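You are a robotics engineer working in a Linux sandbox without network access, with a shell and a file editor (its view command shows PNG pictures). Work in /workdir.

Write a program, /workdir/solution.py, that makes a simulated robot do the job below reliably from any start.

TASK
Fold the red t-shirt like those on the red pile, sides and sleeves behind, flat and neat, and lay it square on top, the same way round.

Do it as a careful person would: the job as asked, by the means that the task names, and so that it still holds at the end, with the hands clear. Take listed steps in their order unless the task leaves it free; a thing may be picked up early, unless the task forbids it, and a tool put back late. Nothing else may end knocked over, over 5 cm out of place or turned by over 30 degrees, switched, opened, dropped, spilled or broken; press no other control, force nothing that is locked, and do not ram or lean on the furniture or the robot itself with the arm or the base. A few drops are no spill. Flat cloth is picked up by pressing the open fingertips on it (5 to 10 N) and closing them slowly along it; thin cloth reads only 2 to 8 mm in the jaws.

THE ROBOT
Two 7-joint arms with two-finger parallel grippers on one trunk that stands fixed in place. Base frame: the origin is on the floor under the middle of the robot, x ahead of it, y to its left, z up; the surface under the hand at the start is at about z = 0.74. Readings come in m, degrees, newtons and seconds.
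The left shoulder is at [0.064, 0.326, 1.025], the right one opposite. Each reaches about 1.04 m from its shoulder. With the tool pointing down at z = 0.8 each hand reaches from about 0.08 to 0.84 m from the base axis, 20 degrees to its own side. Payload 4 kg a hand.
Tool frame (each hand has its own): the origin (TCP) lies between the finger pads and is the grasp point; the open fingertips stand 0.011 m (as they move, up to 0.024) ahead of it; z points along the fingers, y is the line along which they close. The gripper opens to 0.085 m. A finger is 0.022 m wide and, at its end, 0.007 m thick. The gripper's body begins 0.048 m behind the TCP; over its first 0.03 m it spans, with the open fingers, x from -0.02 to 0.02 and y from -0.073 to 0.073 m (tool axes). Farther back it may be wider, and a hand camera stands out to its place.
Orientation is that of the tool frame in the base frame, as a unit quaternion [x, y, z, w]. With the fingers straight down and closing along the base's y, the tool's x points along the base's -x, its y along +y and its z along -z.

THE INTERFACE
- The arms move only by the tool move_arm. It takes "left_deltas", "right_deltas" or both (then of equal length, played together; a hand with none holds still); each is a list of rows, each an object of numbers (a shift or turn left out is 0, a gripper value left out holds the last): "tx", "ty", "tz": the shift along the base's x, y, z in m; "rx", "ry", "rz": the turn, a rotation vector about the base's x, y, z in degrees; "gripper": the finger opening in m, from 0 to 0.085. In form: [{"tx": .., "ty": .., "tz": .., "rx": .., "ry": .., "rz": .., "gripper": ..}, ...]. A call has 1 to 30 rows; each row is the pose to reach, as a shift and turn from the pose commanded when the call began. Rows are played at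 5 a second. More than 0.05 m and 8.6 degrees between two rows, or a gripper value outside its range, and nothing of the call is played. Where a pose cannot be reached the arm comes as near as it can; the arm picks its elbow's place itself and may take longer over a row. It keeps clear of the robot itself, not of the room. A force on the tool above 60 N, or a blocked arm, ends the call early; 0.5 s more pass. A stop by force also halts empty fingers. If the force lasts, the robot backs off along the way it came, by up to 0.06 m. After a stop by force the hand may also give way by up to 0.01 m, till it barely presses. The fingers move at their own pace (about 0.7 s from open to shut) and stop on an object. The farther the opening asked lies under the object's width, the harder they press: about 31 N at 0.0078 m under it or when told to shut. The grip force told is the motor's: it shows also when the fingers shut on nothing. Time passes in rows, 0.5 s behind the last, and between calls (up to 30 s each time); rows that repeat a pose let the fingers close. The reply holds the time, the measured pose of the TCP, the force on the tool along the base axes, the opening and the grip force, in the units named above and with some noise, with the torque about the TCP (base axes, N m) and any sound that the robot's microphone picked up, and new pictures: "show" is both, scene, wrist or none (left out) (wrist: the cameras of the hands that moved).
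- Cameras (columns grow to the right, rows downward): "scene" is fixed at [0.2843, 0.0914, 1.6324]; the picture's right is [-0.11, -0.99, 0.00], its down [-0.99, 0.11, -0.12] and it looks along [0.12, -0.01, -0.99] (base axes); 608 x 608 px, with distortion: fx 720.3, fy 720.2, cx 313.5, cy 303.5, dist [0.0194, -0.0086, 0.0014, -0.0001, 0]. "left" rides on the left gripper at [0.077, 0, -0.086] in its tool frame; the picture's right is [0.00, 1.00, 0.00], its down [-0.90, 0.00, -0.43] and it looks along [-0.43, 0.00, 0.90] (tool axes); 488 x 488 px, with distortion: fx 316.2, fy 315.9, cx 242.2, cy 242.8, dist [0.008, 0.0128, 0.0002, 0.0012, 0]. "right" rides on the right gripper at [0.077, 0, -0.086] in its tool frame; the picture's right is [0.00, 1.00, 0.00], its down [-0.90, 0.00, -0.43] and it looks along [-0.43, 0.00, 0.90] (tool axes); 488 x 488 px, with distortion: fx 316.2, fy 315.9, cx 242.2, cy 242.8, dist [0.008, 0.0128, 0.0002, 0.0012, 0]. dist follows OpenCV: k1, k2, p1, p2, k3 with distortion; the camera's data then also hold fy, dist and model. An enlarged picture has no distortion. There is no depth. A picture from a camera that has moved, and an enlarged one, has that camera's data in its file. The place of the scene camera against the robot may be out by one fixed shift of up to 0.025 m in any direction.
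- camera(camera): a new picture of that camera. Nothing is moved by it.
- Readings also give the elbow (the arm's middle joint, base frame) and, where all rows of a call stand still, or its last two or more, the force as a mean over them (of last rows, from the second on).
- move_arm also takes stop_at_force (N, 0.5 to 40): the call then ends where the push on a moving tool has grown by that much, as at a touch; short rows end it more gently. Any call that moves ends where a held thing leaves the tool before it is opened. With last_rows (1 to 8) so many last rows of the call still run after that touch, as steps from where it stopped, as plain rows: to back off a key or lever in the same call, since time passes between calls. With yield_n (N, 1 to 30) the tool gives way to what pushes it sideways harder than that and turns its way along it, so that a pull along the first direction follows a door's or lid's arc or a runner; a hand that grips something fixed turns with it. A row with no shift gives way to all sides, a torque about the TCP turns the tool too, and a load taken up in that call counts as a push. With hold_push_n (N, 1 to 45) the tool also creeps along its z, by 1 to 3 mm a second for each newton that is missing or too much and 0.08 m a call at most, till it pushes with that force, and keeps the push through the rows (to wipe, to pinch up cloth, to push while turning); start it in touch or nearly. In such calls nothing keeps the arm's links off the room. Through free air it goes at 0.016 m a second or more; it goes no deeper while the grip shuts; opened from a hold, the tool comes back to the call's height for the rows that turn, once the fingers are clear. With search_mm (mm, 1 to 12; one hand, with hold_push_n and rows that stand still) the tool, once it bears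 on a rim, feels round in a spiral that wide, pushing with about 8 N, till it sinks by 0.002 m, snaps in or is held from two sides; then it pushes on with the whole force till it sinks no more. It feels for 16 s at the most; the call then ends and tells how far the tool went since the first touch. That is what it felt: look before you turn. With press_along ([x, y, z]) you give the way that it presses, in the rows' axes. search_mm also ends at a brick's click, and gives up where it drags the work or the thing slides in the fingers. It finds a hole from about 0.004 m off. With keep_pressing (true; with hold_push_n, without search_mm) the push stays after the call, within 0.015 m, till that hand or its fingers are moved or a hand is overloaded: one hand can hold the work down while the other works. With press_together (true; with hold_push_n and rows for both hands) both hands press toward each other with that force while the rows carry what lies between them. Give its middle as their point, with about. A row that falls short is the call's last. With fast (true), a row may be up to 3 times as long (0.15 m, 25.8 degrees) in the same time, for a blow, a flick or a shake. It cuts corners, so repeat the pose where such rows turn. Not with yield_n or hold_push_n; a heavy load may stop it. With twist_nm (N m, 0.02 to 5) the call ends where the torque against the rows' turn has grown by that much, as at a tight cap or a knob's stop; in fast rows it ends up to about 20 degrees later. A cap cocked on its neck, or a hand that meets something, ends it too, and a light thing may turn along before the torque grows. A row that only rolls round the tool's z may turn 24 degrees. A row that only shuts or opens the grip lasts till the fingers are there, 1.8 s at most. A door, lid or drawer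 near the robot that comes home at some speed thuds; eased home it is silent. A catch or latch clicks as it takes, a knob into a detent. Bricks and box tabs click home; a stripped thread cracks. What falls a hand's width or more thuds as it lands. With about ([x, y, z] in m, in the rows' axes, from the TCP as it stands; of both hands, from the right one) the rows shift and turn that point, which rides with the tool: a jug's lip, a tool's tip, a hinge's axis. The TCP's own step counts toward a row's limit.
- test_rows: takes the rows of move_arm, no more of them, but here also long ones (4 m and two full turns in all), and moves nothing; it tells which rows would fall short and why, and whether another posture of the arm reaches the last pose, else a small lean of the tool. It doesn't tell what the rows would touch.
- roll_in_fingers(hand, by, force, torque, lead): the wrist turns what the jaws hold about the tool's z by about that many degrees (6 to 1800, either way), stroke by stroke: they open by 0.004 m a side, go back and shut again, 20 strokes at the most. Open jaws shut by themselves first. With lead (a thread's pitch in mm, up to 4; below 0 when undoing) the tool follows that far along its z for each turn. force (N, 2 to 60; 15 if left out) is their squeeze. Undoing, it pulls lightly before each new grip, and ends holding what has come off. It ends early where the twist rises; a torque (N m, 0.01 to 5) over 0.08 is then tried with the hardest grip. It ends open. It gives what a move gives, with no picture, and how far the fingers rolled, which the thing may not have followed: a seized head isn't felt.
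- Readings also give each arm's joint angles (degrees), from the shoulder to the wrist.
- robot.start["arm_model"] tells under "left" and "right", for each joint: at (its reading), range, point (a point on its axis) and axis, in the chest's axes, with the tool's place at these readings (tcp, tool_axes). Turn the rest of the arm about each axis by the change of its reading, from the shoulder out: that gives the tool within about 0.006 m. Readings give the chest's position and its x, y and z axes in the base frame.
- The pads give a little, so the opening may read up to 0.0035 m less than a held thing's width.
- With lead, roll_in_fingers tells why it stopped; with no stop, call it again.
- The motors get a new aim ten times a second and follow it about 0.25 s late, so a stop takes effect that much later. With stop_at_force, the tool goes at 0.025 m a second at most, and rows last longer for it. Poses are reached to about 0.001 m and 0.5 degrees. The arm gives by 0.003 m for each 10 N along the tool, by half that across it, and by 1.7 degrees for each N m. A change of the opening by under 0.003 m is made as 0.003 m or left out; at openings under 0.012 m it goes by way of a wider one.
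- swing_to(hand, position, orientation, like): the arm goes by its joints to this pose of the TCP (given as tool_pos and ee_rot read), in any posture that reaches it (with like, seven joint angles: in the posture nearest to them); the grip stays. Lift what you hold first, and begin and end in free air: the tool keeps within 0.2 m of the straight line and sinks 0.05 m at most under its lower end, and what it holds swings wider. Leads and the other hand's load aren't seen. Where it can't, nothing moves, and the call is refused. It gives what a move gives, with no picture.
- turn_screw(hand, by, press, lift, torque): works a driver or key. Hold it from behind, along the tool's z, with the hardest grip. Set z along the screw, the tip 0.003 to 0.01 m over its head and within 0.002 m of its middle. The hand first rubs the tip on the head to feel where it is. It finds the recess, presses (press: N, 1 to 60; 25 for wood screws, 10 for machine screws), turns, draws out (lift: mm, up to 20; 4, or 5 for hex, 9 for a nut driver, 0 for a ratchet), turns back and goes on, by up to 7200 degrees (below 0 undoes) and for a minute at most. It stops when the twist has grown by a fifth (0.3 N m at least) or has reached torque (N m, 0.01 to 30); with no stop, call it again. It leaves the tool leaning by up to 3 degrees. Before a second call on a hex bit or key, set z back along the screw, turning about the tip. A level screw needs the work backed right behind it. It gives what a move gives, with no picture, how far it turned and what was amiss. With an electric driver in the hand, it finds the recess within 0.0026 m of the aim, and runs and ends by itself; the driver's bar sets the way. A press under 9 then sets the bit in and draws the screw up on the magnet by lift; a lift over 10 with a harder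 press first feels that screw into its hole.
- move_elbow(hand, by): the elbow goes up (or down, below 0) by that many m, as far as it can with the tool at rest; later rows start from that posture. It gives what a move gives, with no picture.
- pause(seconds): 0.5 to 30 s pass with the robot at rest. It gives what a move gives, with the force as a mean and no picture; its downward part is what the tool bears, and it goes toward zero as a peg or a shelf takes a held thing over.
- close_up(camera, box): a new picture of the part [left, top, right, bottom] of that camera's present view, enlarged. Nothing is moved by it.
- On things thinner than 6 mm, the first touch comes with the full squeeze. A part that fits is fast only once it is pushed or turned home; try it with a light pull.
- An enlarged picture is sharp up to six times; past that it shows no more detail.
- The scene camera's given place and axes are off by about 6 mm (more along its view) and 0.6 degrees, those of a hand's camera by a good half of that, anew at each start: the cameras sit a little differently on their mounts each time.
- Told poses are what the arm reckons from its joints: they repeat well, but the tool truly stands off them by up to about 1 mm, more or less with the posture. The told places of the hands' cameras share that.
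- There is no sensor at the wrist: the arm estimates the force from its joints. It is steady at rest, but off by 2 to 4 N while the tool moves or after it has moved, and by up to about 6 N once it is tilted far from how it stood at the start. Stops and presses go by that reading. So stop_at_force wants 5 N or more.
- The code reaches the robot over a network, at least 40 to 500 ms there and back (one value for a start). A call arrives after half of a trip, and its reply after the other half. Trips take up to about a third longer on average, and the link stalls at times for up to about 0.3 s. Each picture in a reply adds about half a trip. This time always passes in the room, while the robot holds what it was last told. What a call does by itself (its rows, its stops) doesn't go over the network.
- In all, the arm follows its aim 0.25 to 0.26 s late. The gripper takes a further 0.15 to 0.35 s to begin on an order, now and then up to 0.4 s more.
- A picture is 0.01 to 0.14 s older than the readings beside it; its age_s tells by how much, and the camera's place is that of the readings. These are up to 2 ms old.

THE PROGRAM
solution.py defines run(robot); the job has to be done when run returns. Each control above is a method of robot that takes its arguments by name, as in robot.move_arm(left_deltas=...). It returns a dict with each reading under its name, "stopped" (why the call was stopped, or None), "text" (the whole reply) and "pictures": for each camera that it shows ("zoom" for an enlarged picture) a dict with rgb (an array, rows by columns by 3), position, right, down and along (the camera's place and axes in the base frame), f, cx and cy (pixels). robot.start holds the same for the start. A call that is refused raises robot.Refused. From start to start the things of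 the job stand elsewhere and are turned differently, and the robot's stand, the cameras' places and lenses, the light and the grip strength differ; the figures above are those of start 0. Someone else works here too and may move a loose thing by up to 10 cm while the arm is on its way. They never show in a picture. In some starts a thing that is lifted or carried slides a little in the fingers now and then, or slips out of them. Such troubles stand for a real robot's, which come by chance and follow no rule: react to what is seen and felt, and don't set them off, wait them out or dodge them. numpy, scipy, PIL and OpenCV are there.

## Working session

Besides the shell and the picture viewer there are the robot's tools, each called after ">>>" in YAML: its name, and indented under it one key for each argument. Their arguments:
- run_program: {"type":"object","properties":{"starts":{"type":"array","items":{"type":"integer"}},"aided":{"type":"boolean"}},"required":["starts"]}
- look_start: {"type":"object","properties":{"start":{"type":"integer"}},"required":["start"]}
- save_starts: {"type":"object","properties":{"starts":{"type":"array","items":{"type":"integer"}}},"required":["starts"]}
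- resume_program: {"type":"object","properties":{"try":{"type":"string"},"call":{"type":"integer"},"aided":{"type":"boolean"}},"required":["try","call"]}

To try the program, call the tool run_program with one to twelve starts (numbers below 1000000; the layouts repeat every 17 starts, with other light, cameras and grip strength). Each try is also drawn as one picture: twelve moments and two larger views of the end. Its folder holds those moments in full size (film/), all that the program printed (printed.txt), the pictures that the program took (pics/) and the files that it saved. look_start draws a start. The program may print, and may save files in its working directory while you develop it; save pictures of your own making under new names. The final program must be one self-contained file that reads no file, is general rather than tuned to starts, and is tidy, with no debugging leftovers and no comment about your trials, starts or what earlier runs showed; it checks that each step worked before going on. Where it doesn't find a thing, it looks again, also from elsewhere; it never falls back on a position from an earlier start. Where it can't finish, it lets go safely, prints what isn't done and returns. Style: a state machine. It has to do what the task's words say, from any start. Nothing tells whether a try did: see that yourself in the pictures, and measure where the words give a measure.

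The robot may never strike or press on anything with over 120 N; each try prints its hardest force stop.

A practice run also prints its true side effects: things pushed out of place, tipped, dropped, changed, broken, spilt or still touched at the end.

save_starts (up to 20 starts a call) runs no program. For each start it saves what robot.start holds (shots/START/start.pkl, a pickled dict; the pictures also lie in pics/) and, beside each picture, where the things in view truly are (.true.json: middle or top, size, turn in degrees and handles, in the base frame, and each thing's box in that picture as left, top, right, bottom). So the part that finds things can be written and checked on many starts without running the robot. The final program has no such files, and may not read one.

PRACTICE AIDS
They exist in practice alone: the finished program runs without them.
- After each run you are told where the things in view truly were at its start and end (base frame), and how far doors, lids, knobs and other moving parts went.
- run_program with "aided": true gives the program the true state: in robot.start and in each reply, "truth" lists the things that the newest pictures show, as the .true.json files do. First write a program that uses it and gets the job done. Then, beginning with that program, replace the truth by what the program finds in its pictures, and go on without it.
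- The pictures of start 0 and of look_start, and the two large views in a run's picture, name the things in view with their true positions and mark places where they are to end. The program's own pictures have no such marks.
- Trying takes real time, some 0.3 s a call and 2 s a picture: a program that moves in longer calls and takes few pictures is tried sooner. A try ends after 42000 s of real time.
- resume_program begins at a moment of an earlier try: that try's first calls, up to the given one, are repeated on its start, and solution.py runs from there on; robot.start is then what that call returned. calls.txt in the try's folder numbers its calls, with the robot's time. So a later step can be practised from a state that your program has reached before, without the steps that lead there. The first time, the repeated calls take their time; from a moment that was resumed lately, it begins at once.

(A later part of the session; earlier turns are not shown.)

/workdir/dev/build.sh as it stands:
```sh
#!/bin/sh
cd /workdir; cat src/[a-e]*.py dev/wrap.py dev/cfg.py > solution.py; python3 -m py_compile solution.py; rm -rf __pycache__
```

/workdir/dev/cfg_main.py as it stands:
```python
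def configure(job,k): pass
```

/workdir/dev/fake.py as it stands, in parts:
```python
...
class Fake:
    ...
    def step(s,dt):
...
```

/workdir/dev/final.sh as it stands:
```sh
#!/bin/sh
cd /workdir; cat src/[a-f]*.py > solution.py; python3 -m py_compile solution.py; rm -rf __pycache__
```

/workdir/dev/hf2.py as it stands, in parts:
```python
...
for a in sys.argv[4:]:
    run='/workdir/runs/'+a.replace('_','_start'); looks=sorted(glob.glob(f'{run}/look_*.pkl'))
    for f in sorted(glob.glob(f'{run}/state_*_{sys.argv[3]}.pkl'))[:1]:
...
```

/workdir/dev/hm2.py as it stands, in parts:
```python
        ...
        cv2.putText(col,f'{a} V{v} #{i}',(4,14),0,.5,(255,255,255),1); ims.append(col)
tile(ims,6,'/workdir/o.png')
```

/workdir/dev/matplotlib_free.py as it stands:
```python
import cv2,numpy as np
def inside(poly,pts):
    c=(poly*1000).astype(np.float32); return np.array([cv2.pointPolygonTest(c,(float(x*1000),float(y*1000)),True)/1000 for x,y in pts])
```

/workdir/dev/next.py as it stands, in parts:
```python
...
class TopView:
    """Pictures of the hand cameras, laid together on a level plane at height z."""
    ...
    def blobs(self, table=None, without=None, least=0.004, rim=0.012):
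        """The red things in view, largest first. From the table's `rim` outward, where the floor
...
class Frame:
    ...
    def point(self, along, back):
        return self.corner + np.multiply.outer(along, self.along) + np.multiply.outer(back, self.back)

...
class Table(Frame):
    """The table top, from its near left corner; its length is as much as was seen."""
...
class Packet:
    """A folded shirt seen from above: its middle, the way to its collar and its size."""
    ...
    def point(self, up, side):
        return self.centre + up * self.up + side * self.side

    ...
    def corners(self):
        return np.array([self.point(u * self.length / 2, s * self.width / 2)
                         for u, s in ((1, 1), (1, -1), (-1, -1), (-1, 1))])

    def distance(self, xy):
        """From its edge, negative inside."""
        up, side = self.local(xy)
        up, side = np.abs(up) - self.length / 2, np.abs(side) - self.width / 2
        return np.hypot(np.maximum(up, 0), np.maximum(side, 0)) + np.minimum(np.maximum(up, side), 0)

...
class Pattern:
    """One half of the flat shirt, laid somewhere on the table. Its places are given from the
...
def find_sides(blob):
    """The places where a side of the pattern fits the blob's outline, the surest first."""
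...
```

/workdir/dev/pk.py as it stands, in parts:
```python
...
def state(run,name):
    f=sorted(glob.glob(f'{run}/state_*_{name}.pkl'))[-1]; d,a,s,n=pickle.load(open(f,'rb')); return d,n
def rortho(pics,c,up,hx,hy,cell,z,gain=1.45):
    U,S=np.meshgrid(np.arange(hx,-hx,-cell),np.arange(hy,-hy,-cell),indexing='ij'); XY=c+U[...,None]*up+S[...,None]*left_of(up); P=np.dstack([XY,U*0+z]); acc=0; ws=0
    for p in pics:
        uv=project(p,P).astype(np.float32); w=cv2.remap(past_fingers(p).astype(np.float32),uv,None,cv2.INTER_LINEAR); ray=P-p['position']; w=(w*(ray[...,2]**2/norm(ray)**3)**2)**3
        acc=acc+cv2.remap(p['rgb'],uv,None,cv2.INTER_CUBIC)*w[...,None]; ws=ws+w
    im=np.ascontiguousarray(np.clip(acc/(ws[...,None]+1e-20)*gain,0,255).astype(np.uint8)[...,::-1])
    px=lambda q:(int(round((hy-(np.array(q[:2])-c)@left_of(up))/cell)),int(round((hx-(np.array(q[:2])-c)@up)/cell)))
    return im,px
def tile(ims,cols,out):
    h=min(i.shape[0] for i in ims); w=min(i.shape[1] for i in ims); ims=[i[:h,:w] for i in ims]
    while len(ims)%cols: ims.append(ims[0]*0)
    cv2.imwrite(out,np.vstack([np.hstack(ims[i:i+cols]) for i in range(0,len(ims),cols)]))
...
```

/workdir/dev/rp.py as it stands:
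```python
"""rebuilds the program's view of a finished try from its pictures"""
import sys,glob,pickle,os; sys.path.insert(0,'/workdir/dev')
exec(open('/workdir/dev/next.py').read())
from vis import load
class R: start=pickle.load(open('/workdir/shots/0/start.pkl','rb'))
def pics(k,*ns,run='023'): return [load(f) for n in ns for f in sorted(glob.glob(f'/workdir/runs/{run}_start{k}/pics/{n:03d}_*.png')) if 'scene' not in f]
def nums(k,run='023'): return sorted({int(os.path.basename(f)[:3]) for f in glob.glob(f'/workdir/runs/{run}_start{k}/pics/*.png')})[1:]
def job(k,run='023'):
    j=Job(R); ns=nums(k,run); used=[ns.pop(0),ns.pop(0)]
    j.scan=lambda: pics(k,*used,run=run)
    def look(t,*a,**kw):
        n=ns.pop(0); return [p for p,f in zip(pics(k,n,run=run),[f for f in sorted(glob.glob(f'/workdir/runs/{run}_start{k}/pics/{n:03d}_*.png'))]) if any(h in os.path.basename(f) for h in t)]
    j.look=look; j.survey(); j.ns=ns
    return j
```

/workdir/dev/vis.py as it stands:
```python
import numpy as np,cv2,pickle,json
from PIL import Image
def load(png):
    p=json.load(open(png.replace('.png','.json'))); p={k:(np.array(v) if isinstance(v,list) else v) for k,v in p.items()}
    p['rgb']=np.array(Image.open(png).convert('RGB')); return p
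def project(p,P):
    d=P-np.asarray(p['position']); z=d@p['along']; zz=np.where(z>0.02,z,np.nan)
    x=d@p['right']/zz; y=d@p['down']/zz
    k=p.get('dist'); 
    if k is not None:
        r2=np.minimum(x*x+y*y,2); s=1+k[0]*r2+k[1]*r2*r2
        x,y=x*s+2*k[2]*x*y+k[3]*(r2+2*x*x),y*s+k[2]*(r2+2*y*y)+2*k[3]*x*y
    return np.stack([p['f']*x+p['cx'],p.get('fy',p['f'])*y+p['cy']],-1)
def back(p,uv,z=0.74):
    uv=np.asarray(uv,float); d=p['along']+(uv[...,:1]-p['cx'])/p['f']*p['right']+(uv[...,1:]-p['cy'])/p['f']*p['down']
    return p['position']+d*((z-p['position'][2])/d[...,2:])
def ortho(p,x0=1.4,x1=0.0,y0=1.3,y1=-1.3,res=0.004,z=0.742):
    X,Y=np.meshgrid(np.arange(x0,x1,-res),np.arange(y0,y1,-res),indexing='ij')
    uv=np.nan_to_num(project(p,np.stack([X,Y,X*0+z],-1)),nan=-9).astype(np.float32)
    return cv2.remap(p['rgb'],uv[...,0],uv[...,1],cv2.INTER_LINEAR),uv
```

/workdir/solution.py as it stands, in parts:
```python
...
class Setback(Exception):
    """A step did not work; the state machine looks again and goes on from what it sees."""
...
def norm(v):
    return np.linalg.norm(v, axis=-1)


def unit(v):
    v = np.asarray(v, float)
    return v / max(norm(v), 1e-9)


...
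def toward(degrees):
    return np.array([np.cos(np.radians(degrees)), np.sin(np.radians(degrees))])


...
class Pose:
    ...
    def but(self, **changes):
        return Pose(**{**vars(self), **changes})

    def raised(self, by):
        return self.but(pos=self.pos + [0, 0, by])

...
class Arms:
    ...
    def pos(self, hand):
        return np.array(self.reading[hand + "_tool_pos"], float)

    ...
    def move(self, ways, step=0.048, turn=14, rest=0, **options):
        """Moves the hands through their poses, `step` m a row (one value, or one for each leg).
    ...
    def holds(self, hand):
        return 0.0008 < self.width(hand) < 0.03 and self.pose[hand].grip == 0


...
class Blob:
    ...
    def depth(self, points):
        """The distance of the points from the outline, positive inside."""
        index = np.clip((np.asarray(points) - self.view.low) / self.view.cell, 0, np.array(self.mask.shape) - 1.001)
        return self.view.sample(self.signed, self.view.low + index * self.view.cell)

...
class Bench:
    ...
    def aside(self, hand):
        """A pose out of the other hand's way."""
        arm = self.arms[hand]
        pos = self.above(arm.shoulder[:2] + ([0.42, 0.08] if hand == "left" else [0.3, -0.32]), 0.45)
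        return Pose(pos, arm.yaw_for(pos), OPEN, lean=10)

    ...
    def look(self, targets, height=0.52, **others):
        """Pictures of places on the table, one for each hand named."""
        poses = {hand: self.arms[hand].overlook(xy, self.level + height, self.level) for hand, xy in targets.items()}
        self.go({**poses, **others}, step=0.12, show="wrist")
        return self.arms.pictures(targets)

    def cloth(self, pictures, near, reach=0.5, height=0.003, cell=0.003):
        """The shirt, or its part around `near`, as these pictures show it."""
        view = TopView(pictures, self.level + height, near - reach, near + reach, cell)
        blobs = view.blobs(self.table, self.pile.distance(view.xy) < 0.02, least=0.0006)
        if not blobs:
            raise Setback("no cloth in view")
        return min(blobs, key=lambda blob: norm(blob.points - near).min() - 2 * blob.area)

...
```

```bash
cd /workdir; cat > dev/cfg.py <<'E'

class Cut(BaseException): pass
def configure(job,k):
    kind={7:'mid',2:'mid',10:'mid',13:'mid',0:'ridge',1:'ridge',5:'ridge',3:'slip2',16:'slip2',8:'drop',12:'drop',6:'drop'}[k]
    done=[]; step=job.step
    def step3(state):
        t=job.arms.reading['time_s']
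        if t>(240 if kind=='ridge' else 222) or state.__name__==('return_pile' if kind=='ridge' else 'fold_in_half'): return None
        return step(state)
    job.step=step3
    if kind=='mid':
        old=job.take_corner
        def take_corner():
            if done: return old()
            pictures=job.look({'left':job.spot},height=0.42,right=job.aside('right'))
            heap=job.cloth(pictures,job.spot,height=0.006,cell=0.002)
            inner=heap.points[(heap.depth(heap.points)>0.015)&(heap.depth(heap.points)<0.02)]
            way=toward({7:90,2:90,10:135,13:45}[k]+30*job.misses); xy=inner[np.argmax((inner-heap.centre)@way/norm(inner-heap.centre))]
            job.pinch({'left':(xy,unit(heap.centre-xy),0.04)},thick=0.04); done.append(1)
            job.spreads+=1; job.first,job.by_corner='left',True
            return job.take_opposite
        job.take_corner=take_corner
    if kind=='ridge':
        pinch=job.pinch
        def pinch3(places,*a,**kw):
            if 'least' in kw and not done: done.append(1); kw['least']={'left':0.02}
            return pinch(places,*a,**kw)
        job.pinch=pinch3
    if kind in('slip2','drop'):
        go=job.go
        def go3(ways,*a,**kw):
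            r=go(ways,*a,**kw); A=job.arms
            if not done and A.holds('left') and A.pos('left')[2]>1.2 and A.holds('right')==(kind=='slip2'):
                done.append(1); p=A.pose['left']; A.move({'left':[p.raised(0.001*i).but(grip=0.03) for i in range(4)]})
                raise Setback('test: the cloth left the left hand')
            return r
        job.go=go3
_run=run
def run(robot):
    _run(robot)
    raise RuntimeError('test build: stops on purpose')
E
sh dev/build.sh; cp solution.py dev/test_024.py; for k in 7 0 3; do FLAT= OMP_NUM_THREADS=1 python3 dev/fake.py $k 2>&1 | grep -v "^  File\|^    \S\|Traceback" | uniq | head -24 | tr '\n' ';' | tr -s ' '; echo; grep -A8 Traceback /tmp/fake_start$k/log.txt; done
```

```text
 19 s make room; setback: no print is in view on the pile; 31 s make room; 31 s take corner; 40 s take opposite; setback: the fingers pinched too little; 60 s take opposite; setback: the fingers pinched too little; 82 s take opposite; setback: the fingers pinched too little; 105 s take opposite; setback: the fingers pinched too little; 127 s recover; 159 s take corner; 166 s take opposite; setback: the fingers pinched too little; 185 s take opposite; setback: the fingers pinched too little; 207 s take opposite; setback: the fingers pinched too little;RuntimeError: test build: stops on purpose;
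 17 s make room; 17 s take corner; 24 s take opposite; 44 s take opposite; 63 s lay diagonal; 73 s inspect; 77 s take corner; 84 s take opposite; 102 s lay diagonal; 113 s inspect; 116 s take corner; 124 s take opposite; 144 s take opposite; 165 s lay diagonal; 174 s inspect; 178 s take corner; 186 s take opposite; 206 s take opposite; 226 s take opposite;RuntimeError: test build: stops on purpose;
 17 s make room; 17 s take corner; 24 s take opposite; 43 s lay diagonal; setback: test: the cloth left the left hand; 47 s recover; 56 s take opposite; 76 s take opposite; 97 s lay diagonal; 107 s inspect; 110 s take corner; 118 s take opposite; 137 s lay diagonal; 146 s inspect; 157 s lay by side; 169 s inspect; 179 s lay by side; 190 s inspect; 201 s lay by side; 211 s inspect;RuntimeError: test build: stops on purpose;
```

>>> run_program:
  starts: [7,2,10,13,0,1,5,3,16,8,12,6]
  aided: true

```text
start 7: the program crashed; ended at 171 s after 53 calls; force stops 0; side effects: st pile was pushed out of place; st tee is still touched; picture: runs/024_start7/film.png
truly, at the start (base frame, m): red t-shirt middle [0.56, 0.465, 0.781], its own corners (two of the hem, then the upper outer ends) [[0.44, 0.544, 0.742], [0.565, 0.483, 0.741], [0.456, 0.414, 0.743], [0.514, 0.56, 0.741]], the middle of its top edge [0.693, 0.419, 0.749], 13% lying open; folded red t-shirt middle [0.525, -0.012, 0.769], turned -68.0 degrees; folded red t-shirt middle [0.529, -0.024, 0.749], turned -71.0 degrees
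truly, at the end (base frame, m): red t-shirt middle [0.58, 0.276, 0.744], its own corners (two of the hem, then the upper outer ends) [[0.802, 0.633, 0.752], [0.339, 0.576, 0.742], [0.255, 0.078, 0.745], [0.72, 0.137, 0.741]], the middle of its top edge [0.623, -0.006, 0.742], 84% lying open
    0 s  survey
   22 s  make room
   34 s  take corner
   45 s  take opposite
   86 s  take opposite
  107 s  lay diagonal
  119 s  inspect
  141 s  lay by side
  154 s  inspect
Traceback (most recent call last):
  File "solution.py", line 1782, in run
    raise RuntimeError('test build: stops on purpose')
RuntimeError: test build: stops on purpose

start 2: the program crashed; ended at 189 s after 52 calls; force stops 0; side effects: st tee is still touched; picture: runs/024_start2/film.png
truly, at the start (base frame, m): red t-shirt middle [0.509, -0.376, 0.781], its own corners (two of the hem, then the upper outer ends) [[0.381, -0.311, 0.742], [0.512, -0.357, 0.741], [0.412, -0.439, 0.743], [0.452, -0.287, 0.741]], the middle of its top edge [0.646, -0.407, 0.749], 13% lying open; folded red t-shirt middle [0.589, -0.77, 0.769], turned -73.0 degrees; folded red t-shirt middle [0.593, -0.776, 0.749], turned -75.0 degrees
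truly, at the end (base frame, m): red t-shirt middle [0.608, -0.098, 0.744], its own corners (two of the hem, then the upper outer ends) [[0.511, -0.479, 0.742], [0.947, -0.344, 0.75], [0.653, 0.07, 0.741], [0.234, -0.046, 0.739]], the middle of its top edge [0.534, 0.183, 0.742], 86% lying open
    0 s  survey
   25 s  make room
   25 s  take corner
   38 s  take opposite
   81 s  take opposite
  118 s  lay diagonal
  135 s  inspect
  154 s  lay by side
  168 s  inspect
Traceback (most recent call last):
  File "solution.py", line 1782, in run
    raise RuntimeError('test build: stops on purpose')
RuntimeError: test build: stops on purpose

start 10: the program crashed; ended at 149 s after 45 calls; force stops 0; side effects: st tee is still touched; picture: runs/024_start10/film.png
truly, at the start (base frame, m): red t-shirt middle [0.592, -0.201, 0.781], its own corners (two of the hem, then the upper outer ends) [[0.475, -0.118, 0.742], [0.598, -0.183, 0.741], [0.487, -0.249, 0.743], [0.55, -0.104, 0.741]], the middle of its top edge [0.724, -0.252, 0.749], 13% lying open
truly, at the end (base frame, m): red t-shirt middle [0.662, 0.024, 0.744], its own corners (two of the hem, then the upper outer ends) [[0.899, 0.369, 0.742], [0.444, 0.346, 0.753], [0.336, -0.146, 0.719], [0.776, -0.125, 0.741]], the middle of its top edge [0.685, -0.265, 0.742], 85% lying open
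    0 s  survey
   21 s  make room
   21 s  take corner
   33 s  take opposite
   58 s  take opposite
   82 s  lay diagonal
   97 s  inspect
  112 s  lay by side
  126 s  inspect
Traceback (most recent call last):
  File "solution.py", line 1782, in run
    raise RuntimeError('test build: stops on purpose')
RuntimeError: test build: stops on purpose

start 13: the program crashed; ended at 213 s after 63 calls; force stops 0; side effects: st tee is still touched; picture: runs/024_start13/film.png
truly, at the start (base frame, m): red t-shirt middle [0.424, -0.223, 0.781], its own corners (two of the hem, then the upper outer ends) [[0.28, -0.219, 0.742], [0.418, -0.205, 0.741], [0.362, -0.321, 0.743], [0.335, -0.166, 0.741]], the middle of its top edge [0.561, -0.193, 0.749], 13% lying open; folded red t-shirt middle [0.497, -0.558, 0.769], turned -96.0 degrees; folded red t-shirt middle [0.501, -0.572, 0.749], turned -98.0 degrees
truly, at the end (base frame, m): red t-shirt middle [0.638, 0.025, 0.744], its own corners (two of the hem, then the upper outer ends) [[0.431, -0.33, 0.752], [0.89, -0.29, 0.747], [0.73, 0.18, 0.741], [0.307, 0.163, 0.745]], the middle of its top edge [0.641, 0.317, 0.742], 86% lying open
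    0 s  survey
   21 s  make room
   21 s  take corner
   34 s  take opposite
   79 s  take opposite
  105 s  lay diagonal
  120 s  inspect
  145 s  lay by side
  162 s  inspect
  179 s  lay by side
  191 s  inspect
Traceback (most recent call last):
  File "solution.py", line 1782, in run
    raise RuntimeError('test build: stops on purpose')
RuntimeError: test build: stops on purpose

start 0: the program crashed; ended at 254 s after 77 calls; force stops 0; side effects: none; picture: runs/024_start0/film.png
truly, at the start (base frame, m): red t-shirt middle [0.426, 0.16, 0.781], its own corners (two of the hem, then the upper outer ends) [[0.292, 0.21, 0.742], [0.427, 0.179, 0.741], [0.337, 0.086, 0.743], [0.36, 0.242, 0.741]], the middle of its top edge [0.567, 0.145, 0.749], 13% lying open
truly, at the end (base frame, m): red t-shirt middle [0.543, -0.353, 0.792], its own corners (two of the hem, then the upper outer ends) [[0.635, -0.282, 0.783], [0.696, -0.394, 0.781], [0.61, -0.326, 0.785], [0.592, -0.385, 0.796]], the middle of its top edge [0.702, -0.347, 0.781], 27% lying open; folded red t-shirt middle [0.544, -0.345, 0.769], turned -88.0 degrees; folded red t-shirt middle [0.549, -0.351, 0.749], turned -90.0 degrees
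    0 s  survey
   19 s  make room
   19 s  take corner
   30 s  take opposite
   52 s  lay diagonal
   65 s  inspect
   96 s  lay by side
  109 s  inspect
  134 s  fold in half
  145 s  fetch pile
  161 s  take side line
         setback: the fingers pinched too little
  185 s  take side line
  205 s  lay on pile
  222 s  check packet
  224 s  smooth
Traceback (most recent call last):
  File "solution.py", line 1782, in run
    raise RuntimeError('test build: stops on purpose')
RuntimeError: test build: stops on purpose

start 1: the program crashed; ended at 246 s after 66 calls; force stops 0; side effects: st pile was pushed out of place; st tee is still touched; picture: runs/024_start1/film.png
truly, at the start (base frame, m): red t-shirt middle [0.609, 0.198, 0.781], its own corners (two of the hem, then the upper outer ends) [[0.485, 0.27, 0.742], [0.613, 0.217, 0.741], [0.508, 0.141, 0.743], [0.558, 0.29, 0.741]], the middle of its top edge [0.744, 0.159, 0.749], 13% lying open; folded red t-shirt middle [0.704, -0.206, 0.769], turned -108.0 degrees
truly, at the end (base frame, m): red t-shirt middle [0.476, -0.14, 0.78], its own corners (two of the hem, then the upper outer ends) [[0.516, -0.208, 0.746], [0.506, -0.475, 1.034], [0.502, -0.015, 0.766], [0.598, 0.131, 0.751]], the middle of its top edge [0.461, 0.1, 0.746], 33% lying open; folded red t-shirt middle [0.696, -0.457, 0.769], turned -107.0 degrees; folded red t-shirt middle [0.697, -0.451, 0.749], turned -109.0 degrees
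    0 s  survey
   21 s  make room
   33 s  take corner
   63 s  take opposite
   88 s  lay diagonal
  104 s  inspect
  110 s  take corner
  123 s  take opposite
  152 s  lay diagonal
  168 s  inspect
  174 s  take corner
  186 s  take opposite
  214 s  take opposite
Traceback (most recent call last):
  File "solution.py", line 1782, in run
    raise RuntimeError('test build: stops on purpose')
RuntimeError: test build: stops on purpose

start 5: the program crashed; ended at 239 s after 77 calls; force stops 0; side effects: none; picture: runs/024_start5/film.png
truly, at the start (base frame, m): red t-shirt middle [0.486, 0.143, 0.781], its own corners (two of the hem, then the upper outer ends) [[0.352, 0.193, 0.742], [0.487, 0.162, 0.741], [0.397, 0.07, 0.743], [0.421, 0.225, 0.741]], the middle of its top edge [0.626, 0.127, 0.749], 13% lying open; folded red t-shirt middle [0.488, -0.279, 0.769], turned -97.0 degrees; folded red t-shirt middle [0.491, -0.291, 0.749], turned -100.0 degrees
truly, at the end (base frame, m): red t-shirt middle [0.478, -0.287, 0.79], its own corners (two of the hem, then the upper outer ends) [[0.583, -0.248, 0.783], [0.602, -0.355, 0.796], [0.58, -0.29, 0.78], [0.522, -0.325, 0.791]], the middle of its top edge [0.633, -0.304, 0.781], 29% lying open; folded red t-shirt middle [0.488, -0.279, 0.769], turned -97.0 degrees; folded red t-shirt middle [0.491, -0.291, 0.749], turned -100.0 degrees
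    0 s  survey
   21 s  make room
   21 s  take corner
   31 s  take opposite
   54 s  lay diagonal
   69 s  inspect
   87 s  lay by side
   99 s  inspect
  115 s  fold in half
  128 s  fetch pile
  136 s  take side line
         setback: the fingers pinched too little
  154 s  take side line
  177 s  lay on pile
  194 s  check packet
  196 s  smooth
  228 s  check pile
Traceback (most recent call last):
  File "solution.py", line 1782, in run
    raise RuntimeError('test build: stops on purpose')
RuntimeError: test build: stops on purpose

start 3: the program crashed; ended at 188 s after 59 calls; force stops 0; side effects: st tee is still touched; picture: runs/024_start3/film.png
truly, at the start (base frame, m): red t-shirt middle [0.41, 0.039, 0.781], its own corners (two of the hem, then the upper outer ends) [[0.268, 0.024, 0.742], [0.403, 0.056, 0.741], [0.363, -0.066, 0.743], [0.315, 0.083, 0.741]], the middle of its top edge [0.543, 0.087, 0.749], 13% lying open; folded red t-shirt middle [0.536, -0.39, 0.769], turned -96.0 degrees; folded red t-shirt middle [0.54, -0.403, 0.749], turned -99.0 degrees
truly, at the end (base frame, m): red t-shirt middle [0.645, 0.11, 0.744], its own corners (two of the hem, then the upper outer ends) [[0.852, 0.472, 0.747], [0.389, 0.4, 0.742], [0.329, -0.084, 0.75], [0.772, -0.017, 0.741]], the middle of its top edge [0.69, -0.172, 0.742], 86% lying open
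    0 s  survey
   20 s  make room
   20 s  take corner
   31 s  take opposite
   52 s  lay diagonal
         setback: test: the cloth left the left hand
   57 s  recover
   66 s  take opposite
   91 s  take opposite
  115 s  lay diagonal
  128 s  inspect
  158 s  lay by side
  170 s  inspect
Traceback (most recent call last):
  File "solution.py", line 1782, in run
    raise RuntimeError('test build: stops on purpose')
RuntimeError: test build: stops on purpose

start 16: the program crashed; ended at 224 s after 71 calls; force stops 0; side effects: none; picture: runs/024_start16/film.png
truly, at the start (base frame, m): red t-shirt middle [0.575, 0.111, 0.781], its own corners (two of the hem, then the upper outer ends) [[0.437, 0.149, 0.742], [0.574, 0.13, 0.741], [0.492, 0.03, 0.743], [0.502, 0.187, 0.741]], the middle of its top edge [0.716, 0.107, 0.749], 13% lying open
truly, at the end (base frame, m): red t-shirt middle [0.521, 0.116, 0.748], its own corners (two of the hem, then the upper outer ends) [[0.384, 0.531, 0.742], [0.765, 0.293, 0.743], [0.516, -0.226, 0.746], [0.731, 0.106, 0.748]], the middle of its top edge [0.44, -0.13, 0.753], 52% lying open
    0 s  survey
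   19 s  make room
   19 s  take corner
   29 s  take opposite
   52 s  lay diagonal
         setback: test: the cloth left the left hand
   58 s  recover
   66 s  take opposite
   93 s  take opposite
  117 s  lay diagonal
  132 s  inspect
  137 s  take corner
  148 s  take opposite
  180 s  take opposite
  204 s  lay diagonal
  218 s  inspect
Traceback (most recent call last):
  File "solution.py", line 1782, in run
    raise RuntimeError('test build: stops on purpose')
RuntimeError: test build: stops on purpose

start 8: the program crashed; ended at 235 s after 71 calls; force stops 0; side effects: none; picture: runs/024_start8/film.png
truly, at the start (base frame, m): red t-shirt middle [0.546, 0.017, 0.781], its own corners (two of the hem, then the upper outer ends) [[0.439, 0.112, 0.742], [0.554, 0.034, 0.741], [0.436, -0.02, 0.743], [0.514, 0.117, 0.741]], the middle of its top edge [0.671, -0.049, 0.749], 13% lying open; folded red t-shirt middle [0.584, -0.385, 0.769], turned -92.0 degrees; folded red t-shirt middle [0.589, -0.396, 0.749], turned -94.0 degrees
truly, at the end (base frame, m): red t-shirt middle [0.483, 0.187, 0.754], its own corners (two of the hem, then the upper outer ends) [[0.703, 0.241, 0.742], [0.351, 0.515, 0.749], [0.357, 0.429, 0.744], [0.364, -0.169, 0.749]], the middle of its top edge [0.541, 0.111, 0.742], 33% lying open; folded red t-shirt middle [0.584, -0.385, 0.769], turned -92.0 degrees; folded red t-shirt middle [0.589, -0.396, 0.749], turned -94.0 degrees
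    0 s  survey
   22 s  make room
   22 s  take corner
   33 s  take opposite
         setback: test: the cloth left the left hand
   40 s  recover
   60 s  inspect
   65 s  take corner
   77 s  take opposite
  106 s  take opposite
  130 s  lay diagonal
  146 s  inspect
  152 s  take corner
  164 s  take opposite
  192 s  take opposite
  218 s  lay diagonal
Traceback (most recent call last):
  File "solution.py", line 1782, in run
    raise RuntimeError('test build: stops on purpose')
RuntimeError: test build: stops on purpose

start 12: the program crashed; ended at 183 s after 52 calls; force stops 0; side effects: st tee is still touched; picture: runs/024_start12/film.png
truly, at the start (base frame, m): red t-shirt middle [0.391, -0.118, 0.781], its own corners (two of the hem, then the upper outer ends) [[0.248, -0.122, 0.742], [0.384, -0.1, 0.741], [0.336, -0.22, 0.743], [0.299, -0.067, 0.741]], the middle of its top edge [0.526, -0.08, 0.749], 13% lying open; folded red t-shirt middle [0.487, -0.45, 0.769], turned -80.0 degrees; folded red t-shirt middle [0.491, -0.449, 0.749], turned -83.0 degrees
truly, at the end (base frame, m): red t-shirt middle [0.647, 0.071, 0.745], its own corners (two of the hem, then the upper outer ends) [[0.893, 0.404, 0.742], [0.436, 0.394, 0.748], [0.309, -0.075, 0.743], [0.784, -0.088, 0.741]], the middle of its top edge [0.656, -0.216, 0.742], 83% lying open
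    0 s  survey
   22 s  make room
   22 s  take corner
   34 s  take opposite
         setback: test: the cloth left the left hand
   42 s  recover
   64 s  inspect
   70 s  take corner
   82 s  take opposite
  107 s  lay diagonal
  123 s  inspect
  143 s  lay by side
  159 s  inspect
Traceback (most recent call last):
  File "solution.py", line 1782, in run
    raise RuntimeError('test build: stops on purpose')
RuntimeError: test build: stops on purpose

start 6: the program crashed; ended at 227 s after 77 calls; force stops 0; side effects: st tee is still touched; picture: runs/024_start6/film.png
truly, at the start (base frame, m): red t-shirt middle [0.549, 0.065, 0.781], its own corners (two of the hem, then the upper outer ends) [[0.42, 0.127, 0.742], [0.552, 0.084, 0.741], [0.453, 0.0, 0.743], [0.491, 0.153, 0.741]], the middle of its top edge [0.687, 0.037, 0.749], 13% lying open; folded red t-shirt middle [0.657, -0.333, 0.769], turned -110.0 degrees; folded red t-shirt middle [0.656, -0.333, 0.749], turned -112.0 degrees
truly, at the end (base frame, m): red t-shirt middle [0.491, 0.194, 0.748], its own corners (two of the hem, then the upper outer ends) [[0.337, 0.573, 0.751], [0.608, 0.312, 0.746], [0.327, -0.145, 0.75], [0.791, 0.273, 0.747]], the middle of its top edge [0.627, -0.025, 0.742], 57% lying open
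    0 s  survey
   19 s  make room
   19 s  take corner
   29 s  take opposite
         setback: test: the cloth left the left hand
   35 s  recover
   51 s  inspect
   56 s  take corner
   71 s  take opposite
   92 s  lay diagonal
  105 s  inspect
  111 s  take corner
  122 s  take opposite
  147 s  take opposite
  172 s  take opposite
  197 s  lay diagonal
  211 s  inspect
Traceback (most recent call last):
  File "solution.py", line 1782, in run
    raise RuntimeError('test build: stops on purpose')
RuntimeError: test build: stops on purpose
```

```bash
cd /workdir; sh dev/final.sh; cp dev/cfg_main.py dev/cfg.py; cat > /tmp/f.py <<'E'
import sys,glob,os,pickle; sys.path.insert(0,'/workdir/dev')
from hm import rortho,tile
exec(open('/workdir/dev/rp.py').read())
ims=[]
for k in (1,16,8,6,13):
    run=f'/workdir/runs/024_start{k}'; looks=sorted(glob.glob(f'{run}/look_*.pkl')); sts=sorted(glob.glob(f'{run}/state_*_inspect.pkl'))
    for f in sts:
        n=int(os.path.basename(f)[6:9]); l=[x for x in looks if int(x[-7:-4])>n]
        if not l: continue
        P=pickle.load(open(l[0],'rb'))[0]; v=TopView(P,0.743,(0.1,-0.7),(1.1,0.9),0.003)
        d=pickle.load(open(f,'rb'))[0]; p=d['pile'][2]; pile=Packet(p['centre'],p['up'],p['width'],p['length']); t=d['table'][2]; tb=Table(t['corner'],t['back'],t['depth'],t['length'])
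        b=v.blobs(tb,pile.distance(v.xy)<0.02)[0]
        if b.area<0.1: continue
        s=find_sides(b)
        print(k,n,'area %.3f print %.4f'%(b.area,b.print_area),[(round(float(x.doubt),4),x.open_hem) for x in s[:3]])
        im,px=rortho(P,np.array([0.58,b.centre[1]]),toward(0),0.38,0.48,0.0032,0.743)
        for q in s[0].top.point(np.vstack([Pattern.TOP,Pattern.ARM])): cv2.circle(im,px(q),1,(0,255,0),-1)
        cv2.putText(im,f'{k} {n}',(4,14),0,.5,(0,0,0),2); ims.append(im)
while len(ims)%4: ims.append(ims[0]*0)
tile(ims,4,'/workdir/o.png')
E
OMP_NUM_THREADS=1 python3 /tmp/f.py; for k in 0 5; do f=$(ls runs/024_start$k/pics/*_right.png | tail -1); echo $f; done; grep -E "pinch|SETB| w[0-9]\.[0-9] " runs/024_start1/log.txt | cut -c1-110 | head -16
```

```text
1 27 area 0.176 print 0.0045 [(0.0112, np.False_), (0.0171, np.False_), (0.0201, np.False_)]
1 44 area 0.173 print 0.0000 [(0.0152, np.False_), (0.0154, np.False_), (0.0159, np.False_)]
16 41 area 0.149 print 0.0037 [(0.0128, np.False_), (0.0163, np.False_), (0.0203, np.False_)]
16 69 area 0.173 print 0.0006 [(0.016, np.False_), (0.018, np.False_), (0.018, np.False_)]
8 45 area 0.105 print 0.0000 [(0.0194, np.False_), (0.0199, np.False_), (0.0405, False)]
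6 36 area 0.112 print 0.0000 [(0.019, np.False_), (0.0195, np.False_), (0.025, np.False_)]
6 71 area 0.190 print 0.0046 [(0.0057, np.False_), (0.0155, np.False_), (0.0186, np.False_)]
13 35 area 0.187 print 0.0000 [(0.0098, np.False_), (0.0127, np.False_), (0.0146, np.False_)]
13 47 area 0.305 print 0.0068 [(0.0051, np.True_), (0.0104, np.True_), (0.0133, np.True_)]
13 57 area 0.320 print 0.0070 [(0.0052, np.True_), (0.0102, np.True_), (0.0133, np.True_)]
runs/024_start0/pics/079_right.png
runs/024_start5/pics/094_right.png
   pinch {'left': ([0.491, 0.257], -15)} {'thick': 0.008}
12 50.0s/708 move8 l[0.4913,0.2565,0.767] w8.1 F[0.0,-1.4,4.6] g4 J[6,41,-6,108,7,31,0] 
13 51.5s/793 move3 l[0.4914,0.2569,0.767] w4.0 F[-0.8,-0.4,8.7] g24 J[6,41,-5,108,7,32,0] 
14 58.0s/1129 move3 l[0.4909,0.2569,0.7666] w5.3 F[-1.2,-0.1,6.4] g6 J[6,41,-5,108,7,31,0] 
15 60.3s/1251 move3 l[0.4907,0.2574,0.7668] w4.7 F[0.5,0.5,5.1] g10 J[6,41,-6,108,7,32,0] 
16 62.8s/1380 move3 l[0.4897,0.2578,0.7671] w4.0 F[0.4,0.1,1.2] g24 J[6,41,-5,108,7,32,0] 
17 68.7s/1665 move22 l[0.4955,-0.2493,1.552] w3.7 F[0.0,0.6,-0.9] g24 J[46,26,-22,26,19,49,32] 
18 74.4s/1951 move19 l[0.5109,0.5353,1.0595] w3.7 F[0.5,0.6,-1.5] g24 J[-32,26,-13,70,6,84,110] 
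   pinch {'right': ([0.537, -0.051], 88)} {'thick': 0.004}
23 88.1s/2638 move8 r[0.5371,-0.0513,0.7671] w3.7 F[0.4,-0.7,2.9] g16 J[6,60,-46,82,47,57,25] 
24 92.7s/2906 move10 l[0.9327,0.4624,1.2875] w3.1 F[1.0,-0.7,-1.3] g24 J[-11,46,-11,26,11,42,96] r[0.9299,-0.1
25 96.4s/3079 move5F l[0.9337,0.5008,1.2876] w3.1 F[-0.3,-0.1,-1.2] g24 J[-14,47,-11,26,11,41,98] r[0.9301,-0.
26 101.0s/3295 move15 l[0.39,0.4966,0.8106] w2.8 F[1.3,1.1,0.6] g24 J[-35,30,-11,120,11,30,106] r[0.3869,-0.16
   pinch {'left': ([0.754, 0.287], -162)} {'thick': 0.008}
33 123.1s/3695 move8 l[0.7547,0.2865,0.7663] w1.9 F[0.7,-1.1,6.4] g24 J[9,70,20,38,-20,74,-14] 
34 128.6s/3923 move22 l[0.4959,-0.2495,1.5527] w1.9 F[1.3,2.9,-1.5] g24 J[63,25,32,27,-27,50,-135] 
```

View /workdir/o.png

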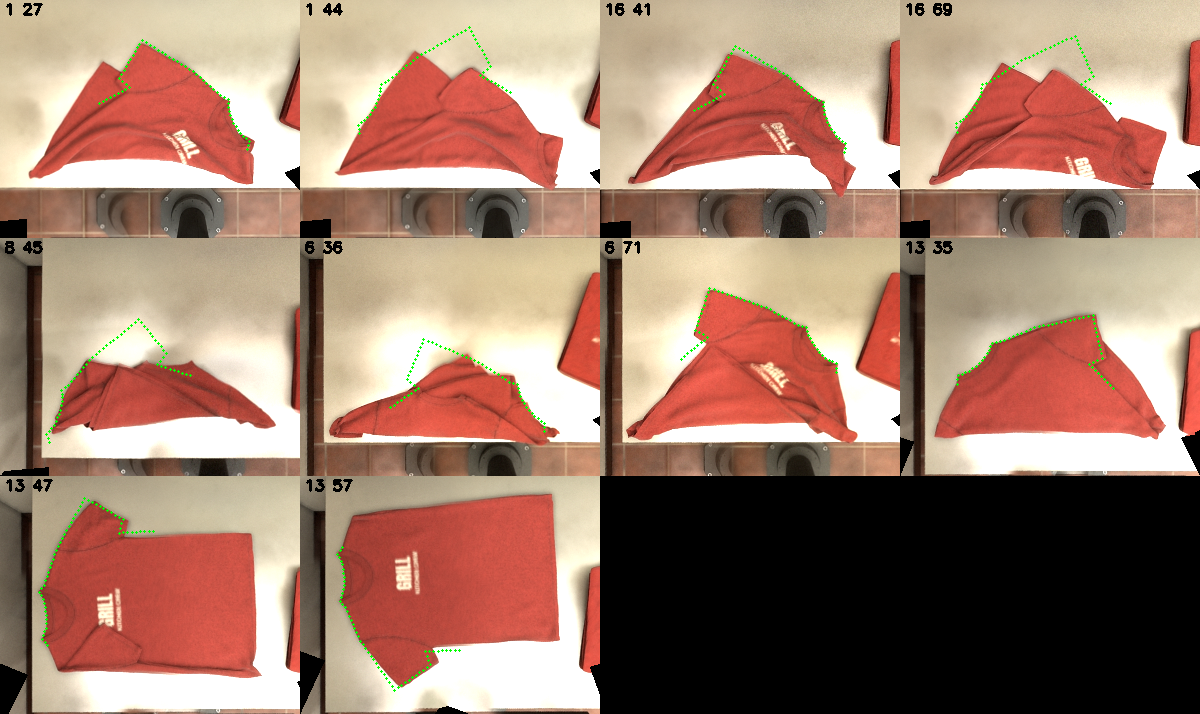

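```bash
cd /workdir; ls runs/024_start0/pics/*_right.png | tail -22 | xargs -n1 basename | tr '\n' ' '; echo; ls runs/024_start5/pics/*_right.png | tail -12 | xargs -n1 basename | tr '\n' ' '; echo; for k in 0 5; do sed -n '/== take_side_line/,/== lay_on_pile/p' runs/024_start$k/log.txt | grep -oE "^== .*|[lr]\[[^]]*\] w[0-9]{1,2}\.[0-9] F\[[^]]*\] g[0-9]+" | grep -vE "w[2-8][0-9]\." | sed -E 's/\[[^]]*\]//g' | tr '\n' ';'; echo; done; cat > /tmp/g.py <<'E'
import sys,glob,os,pickle; sys.path.insert(0,'/workdir/dev')
from hm import rortho,tile
exec(open('/workdir/dev/rp.py').read())
ims=[]
for k,(x,y,a) in {0:(0.544,-0.345,-88),5:(0.488,-0.279,-97)}.items():
    pile=Packet((x,y),toward(a+90),0.286,0.372); run=f'/workdir/runs/024_start{k}'
    fs=[f for f in sorted(glob.glob(run+'/pics/*_right.png')) if load(f)['position'][2]>1.15]
    for f in fs[-1:] if k==0 else [fs[-2],fs[-1]]:
        im,px=rortho([load(f)],pile.centre,pile.up,0.24,0.2,0.0013,0.792); cv2.polylines(im,[np.array([px(q) for q in pile.corners()])],True,(255,255,0),1); ims.append(im)
    if k==0:
        f=sorted(glob.glob(run+'/film/*.png'))[-1]; im=cv2.imread(f); ims.append(cv2.resize(im,ims[0].shape[1::-1]))
tile(ims,4,'/workdir/o.png')
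E
OMP_NUM_THREADS=1 python3 /tmp/g.py
```

```text
036_right.png 037_right.png 038_right.png 039_right.png 040_right.png 049_right.png 050_right.png 051_right.png 052_right.png 053_right.png 054_right.png 057_right.png 058_right.png 060_right.png 067_right.png 068_right.png 069_right.png 075_right.png 076_right.png 077_right.png 078_right.png 079_right.png 
055_right.png 061_right.png 062_right.png 063_right.png 070_right.png 071_right.png 072_right.png 073_right.png 074_right.png 075_right.png 076_right.png 094_right.png 
== take_side_line;l w7.2 F g24;r w6.5 F g6;== take_side_line;l w7.9 F g20;r w7.9 F g5;== lay_on_pile;
== take_side_line;l w6.7 F g18;r w4.3 F g29;== take_side_line;l w8.1 F g21;r w6.5 F g3;r w5.1 F g7;r w4.3 F g29;== lay_on_pile;
```

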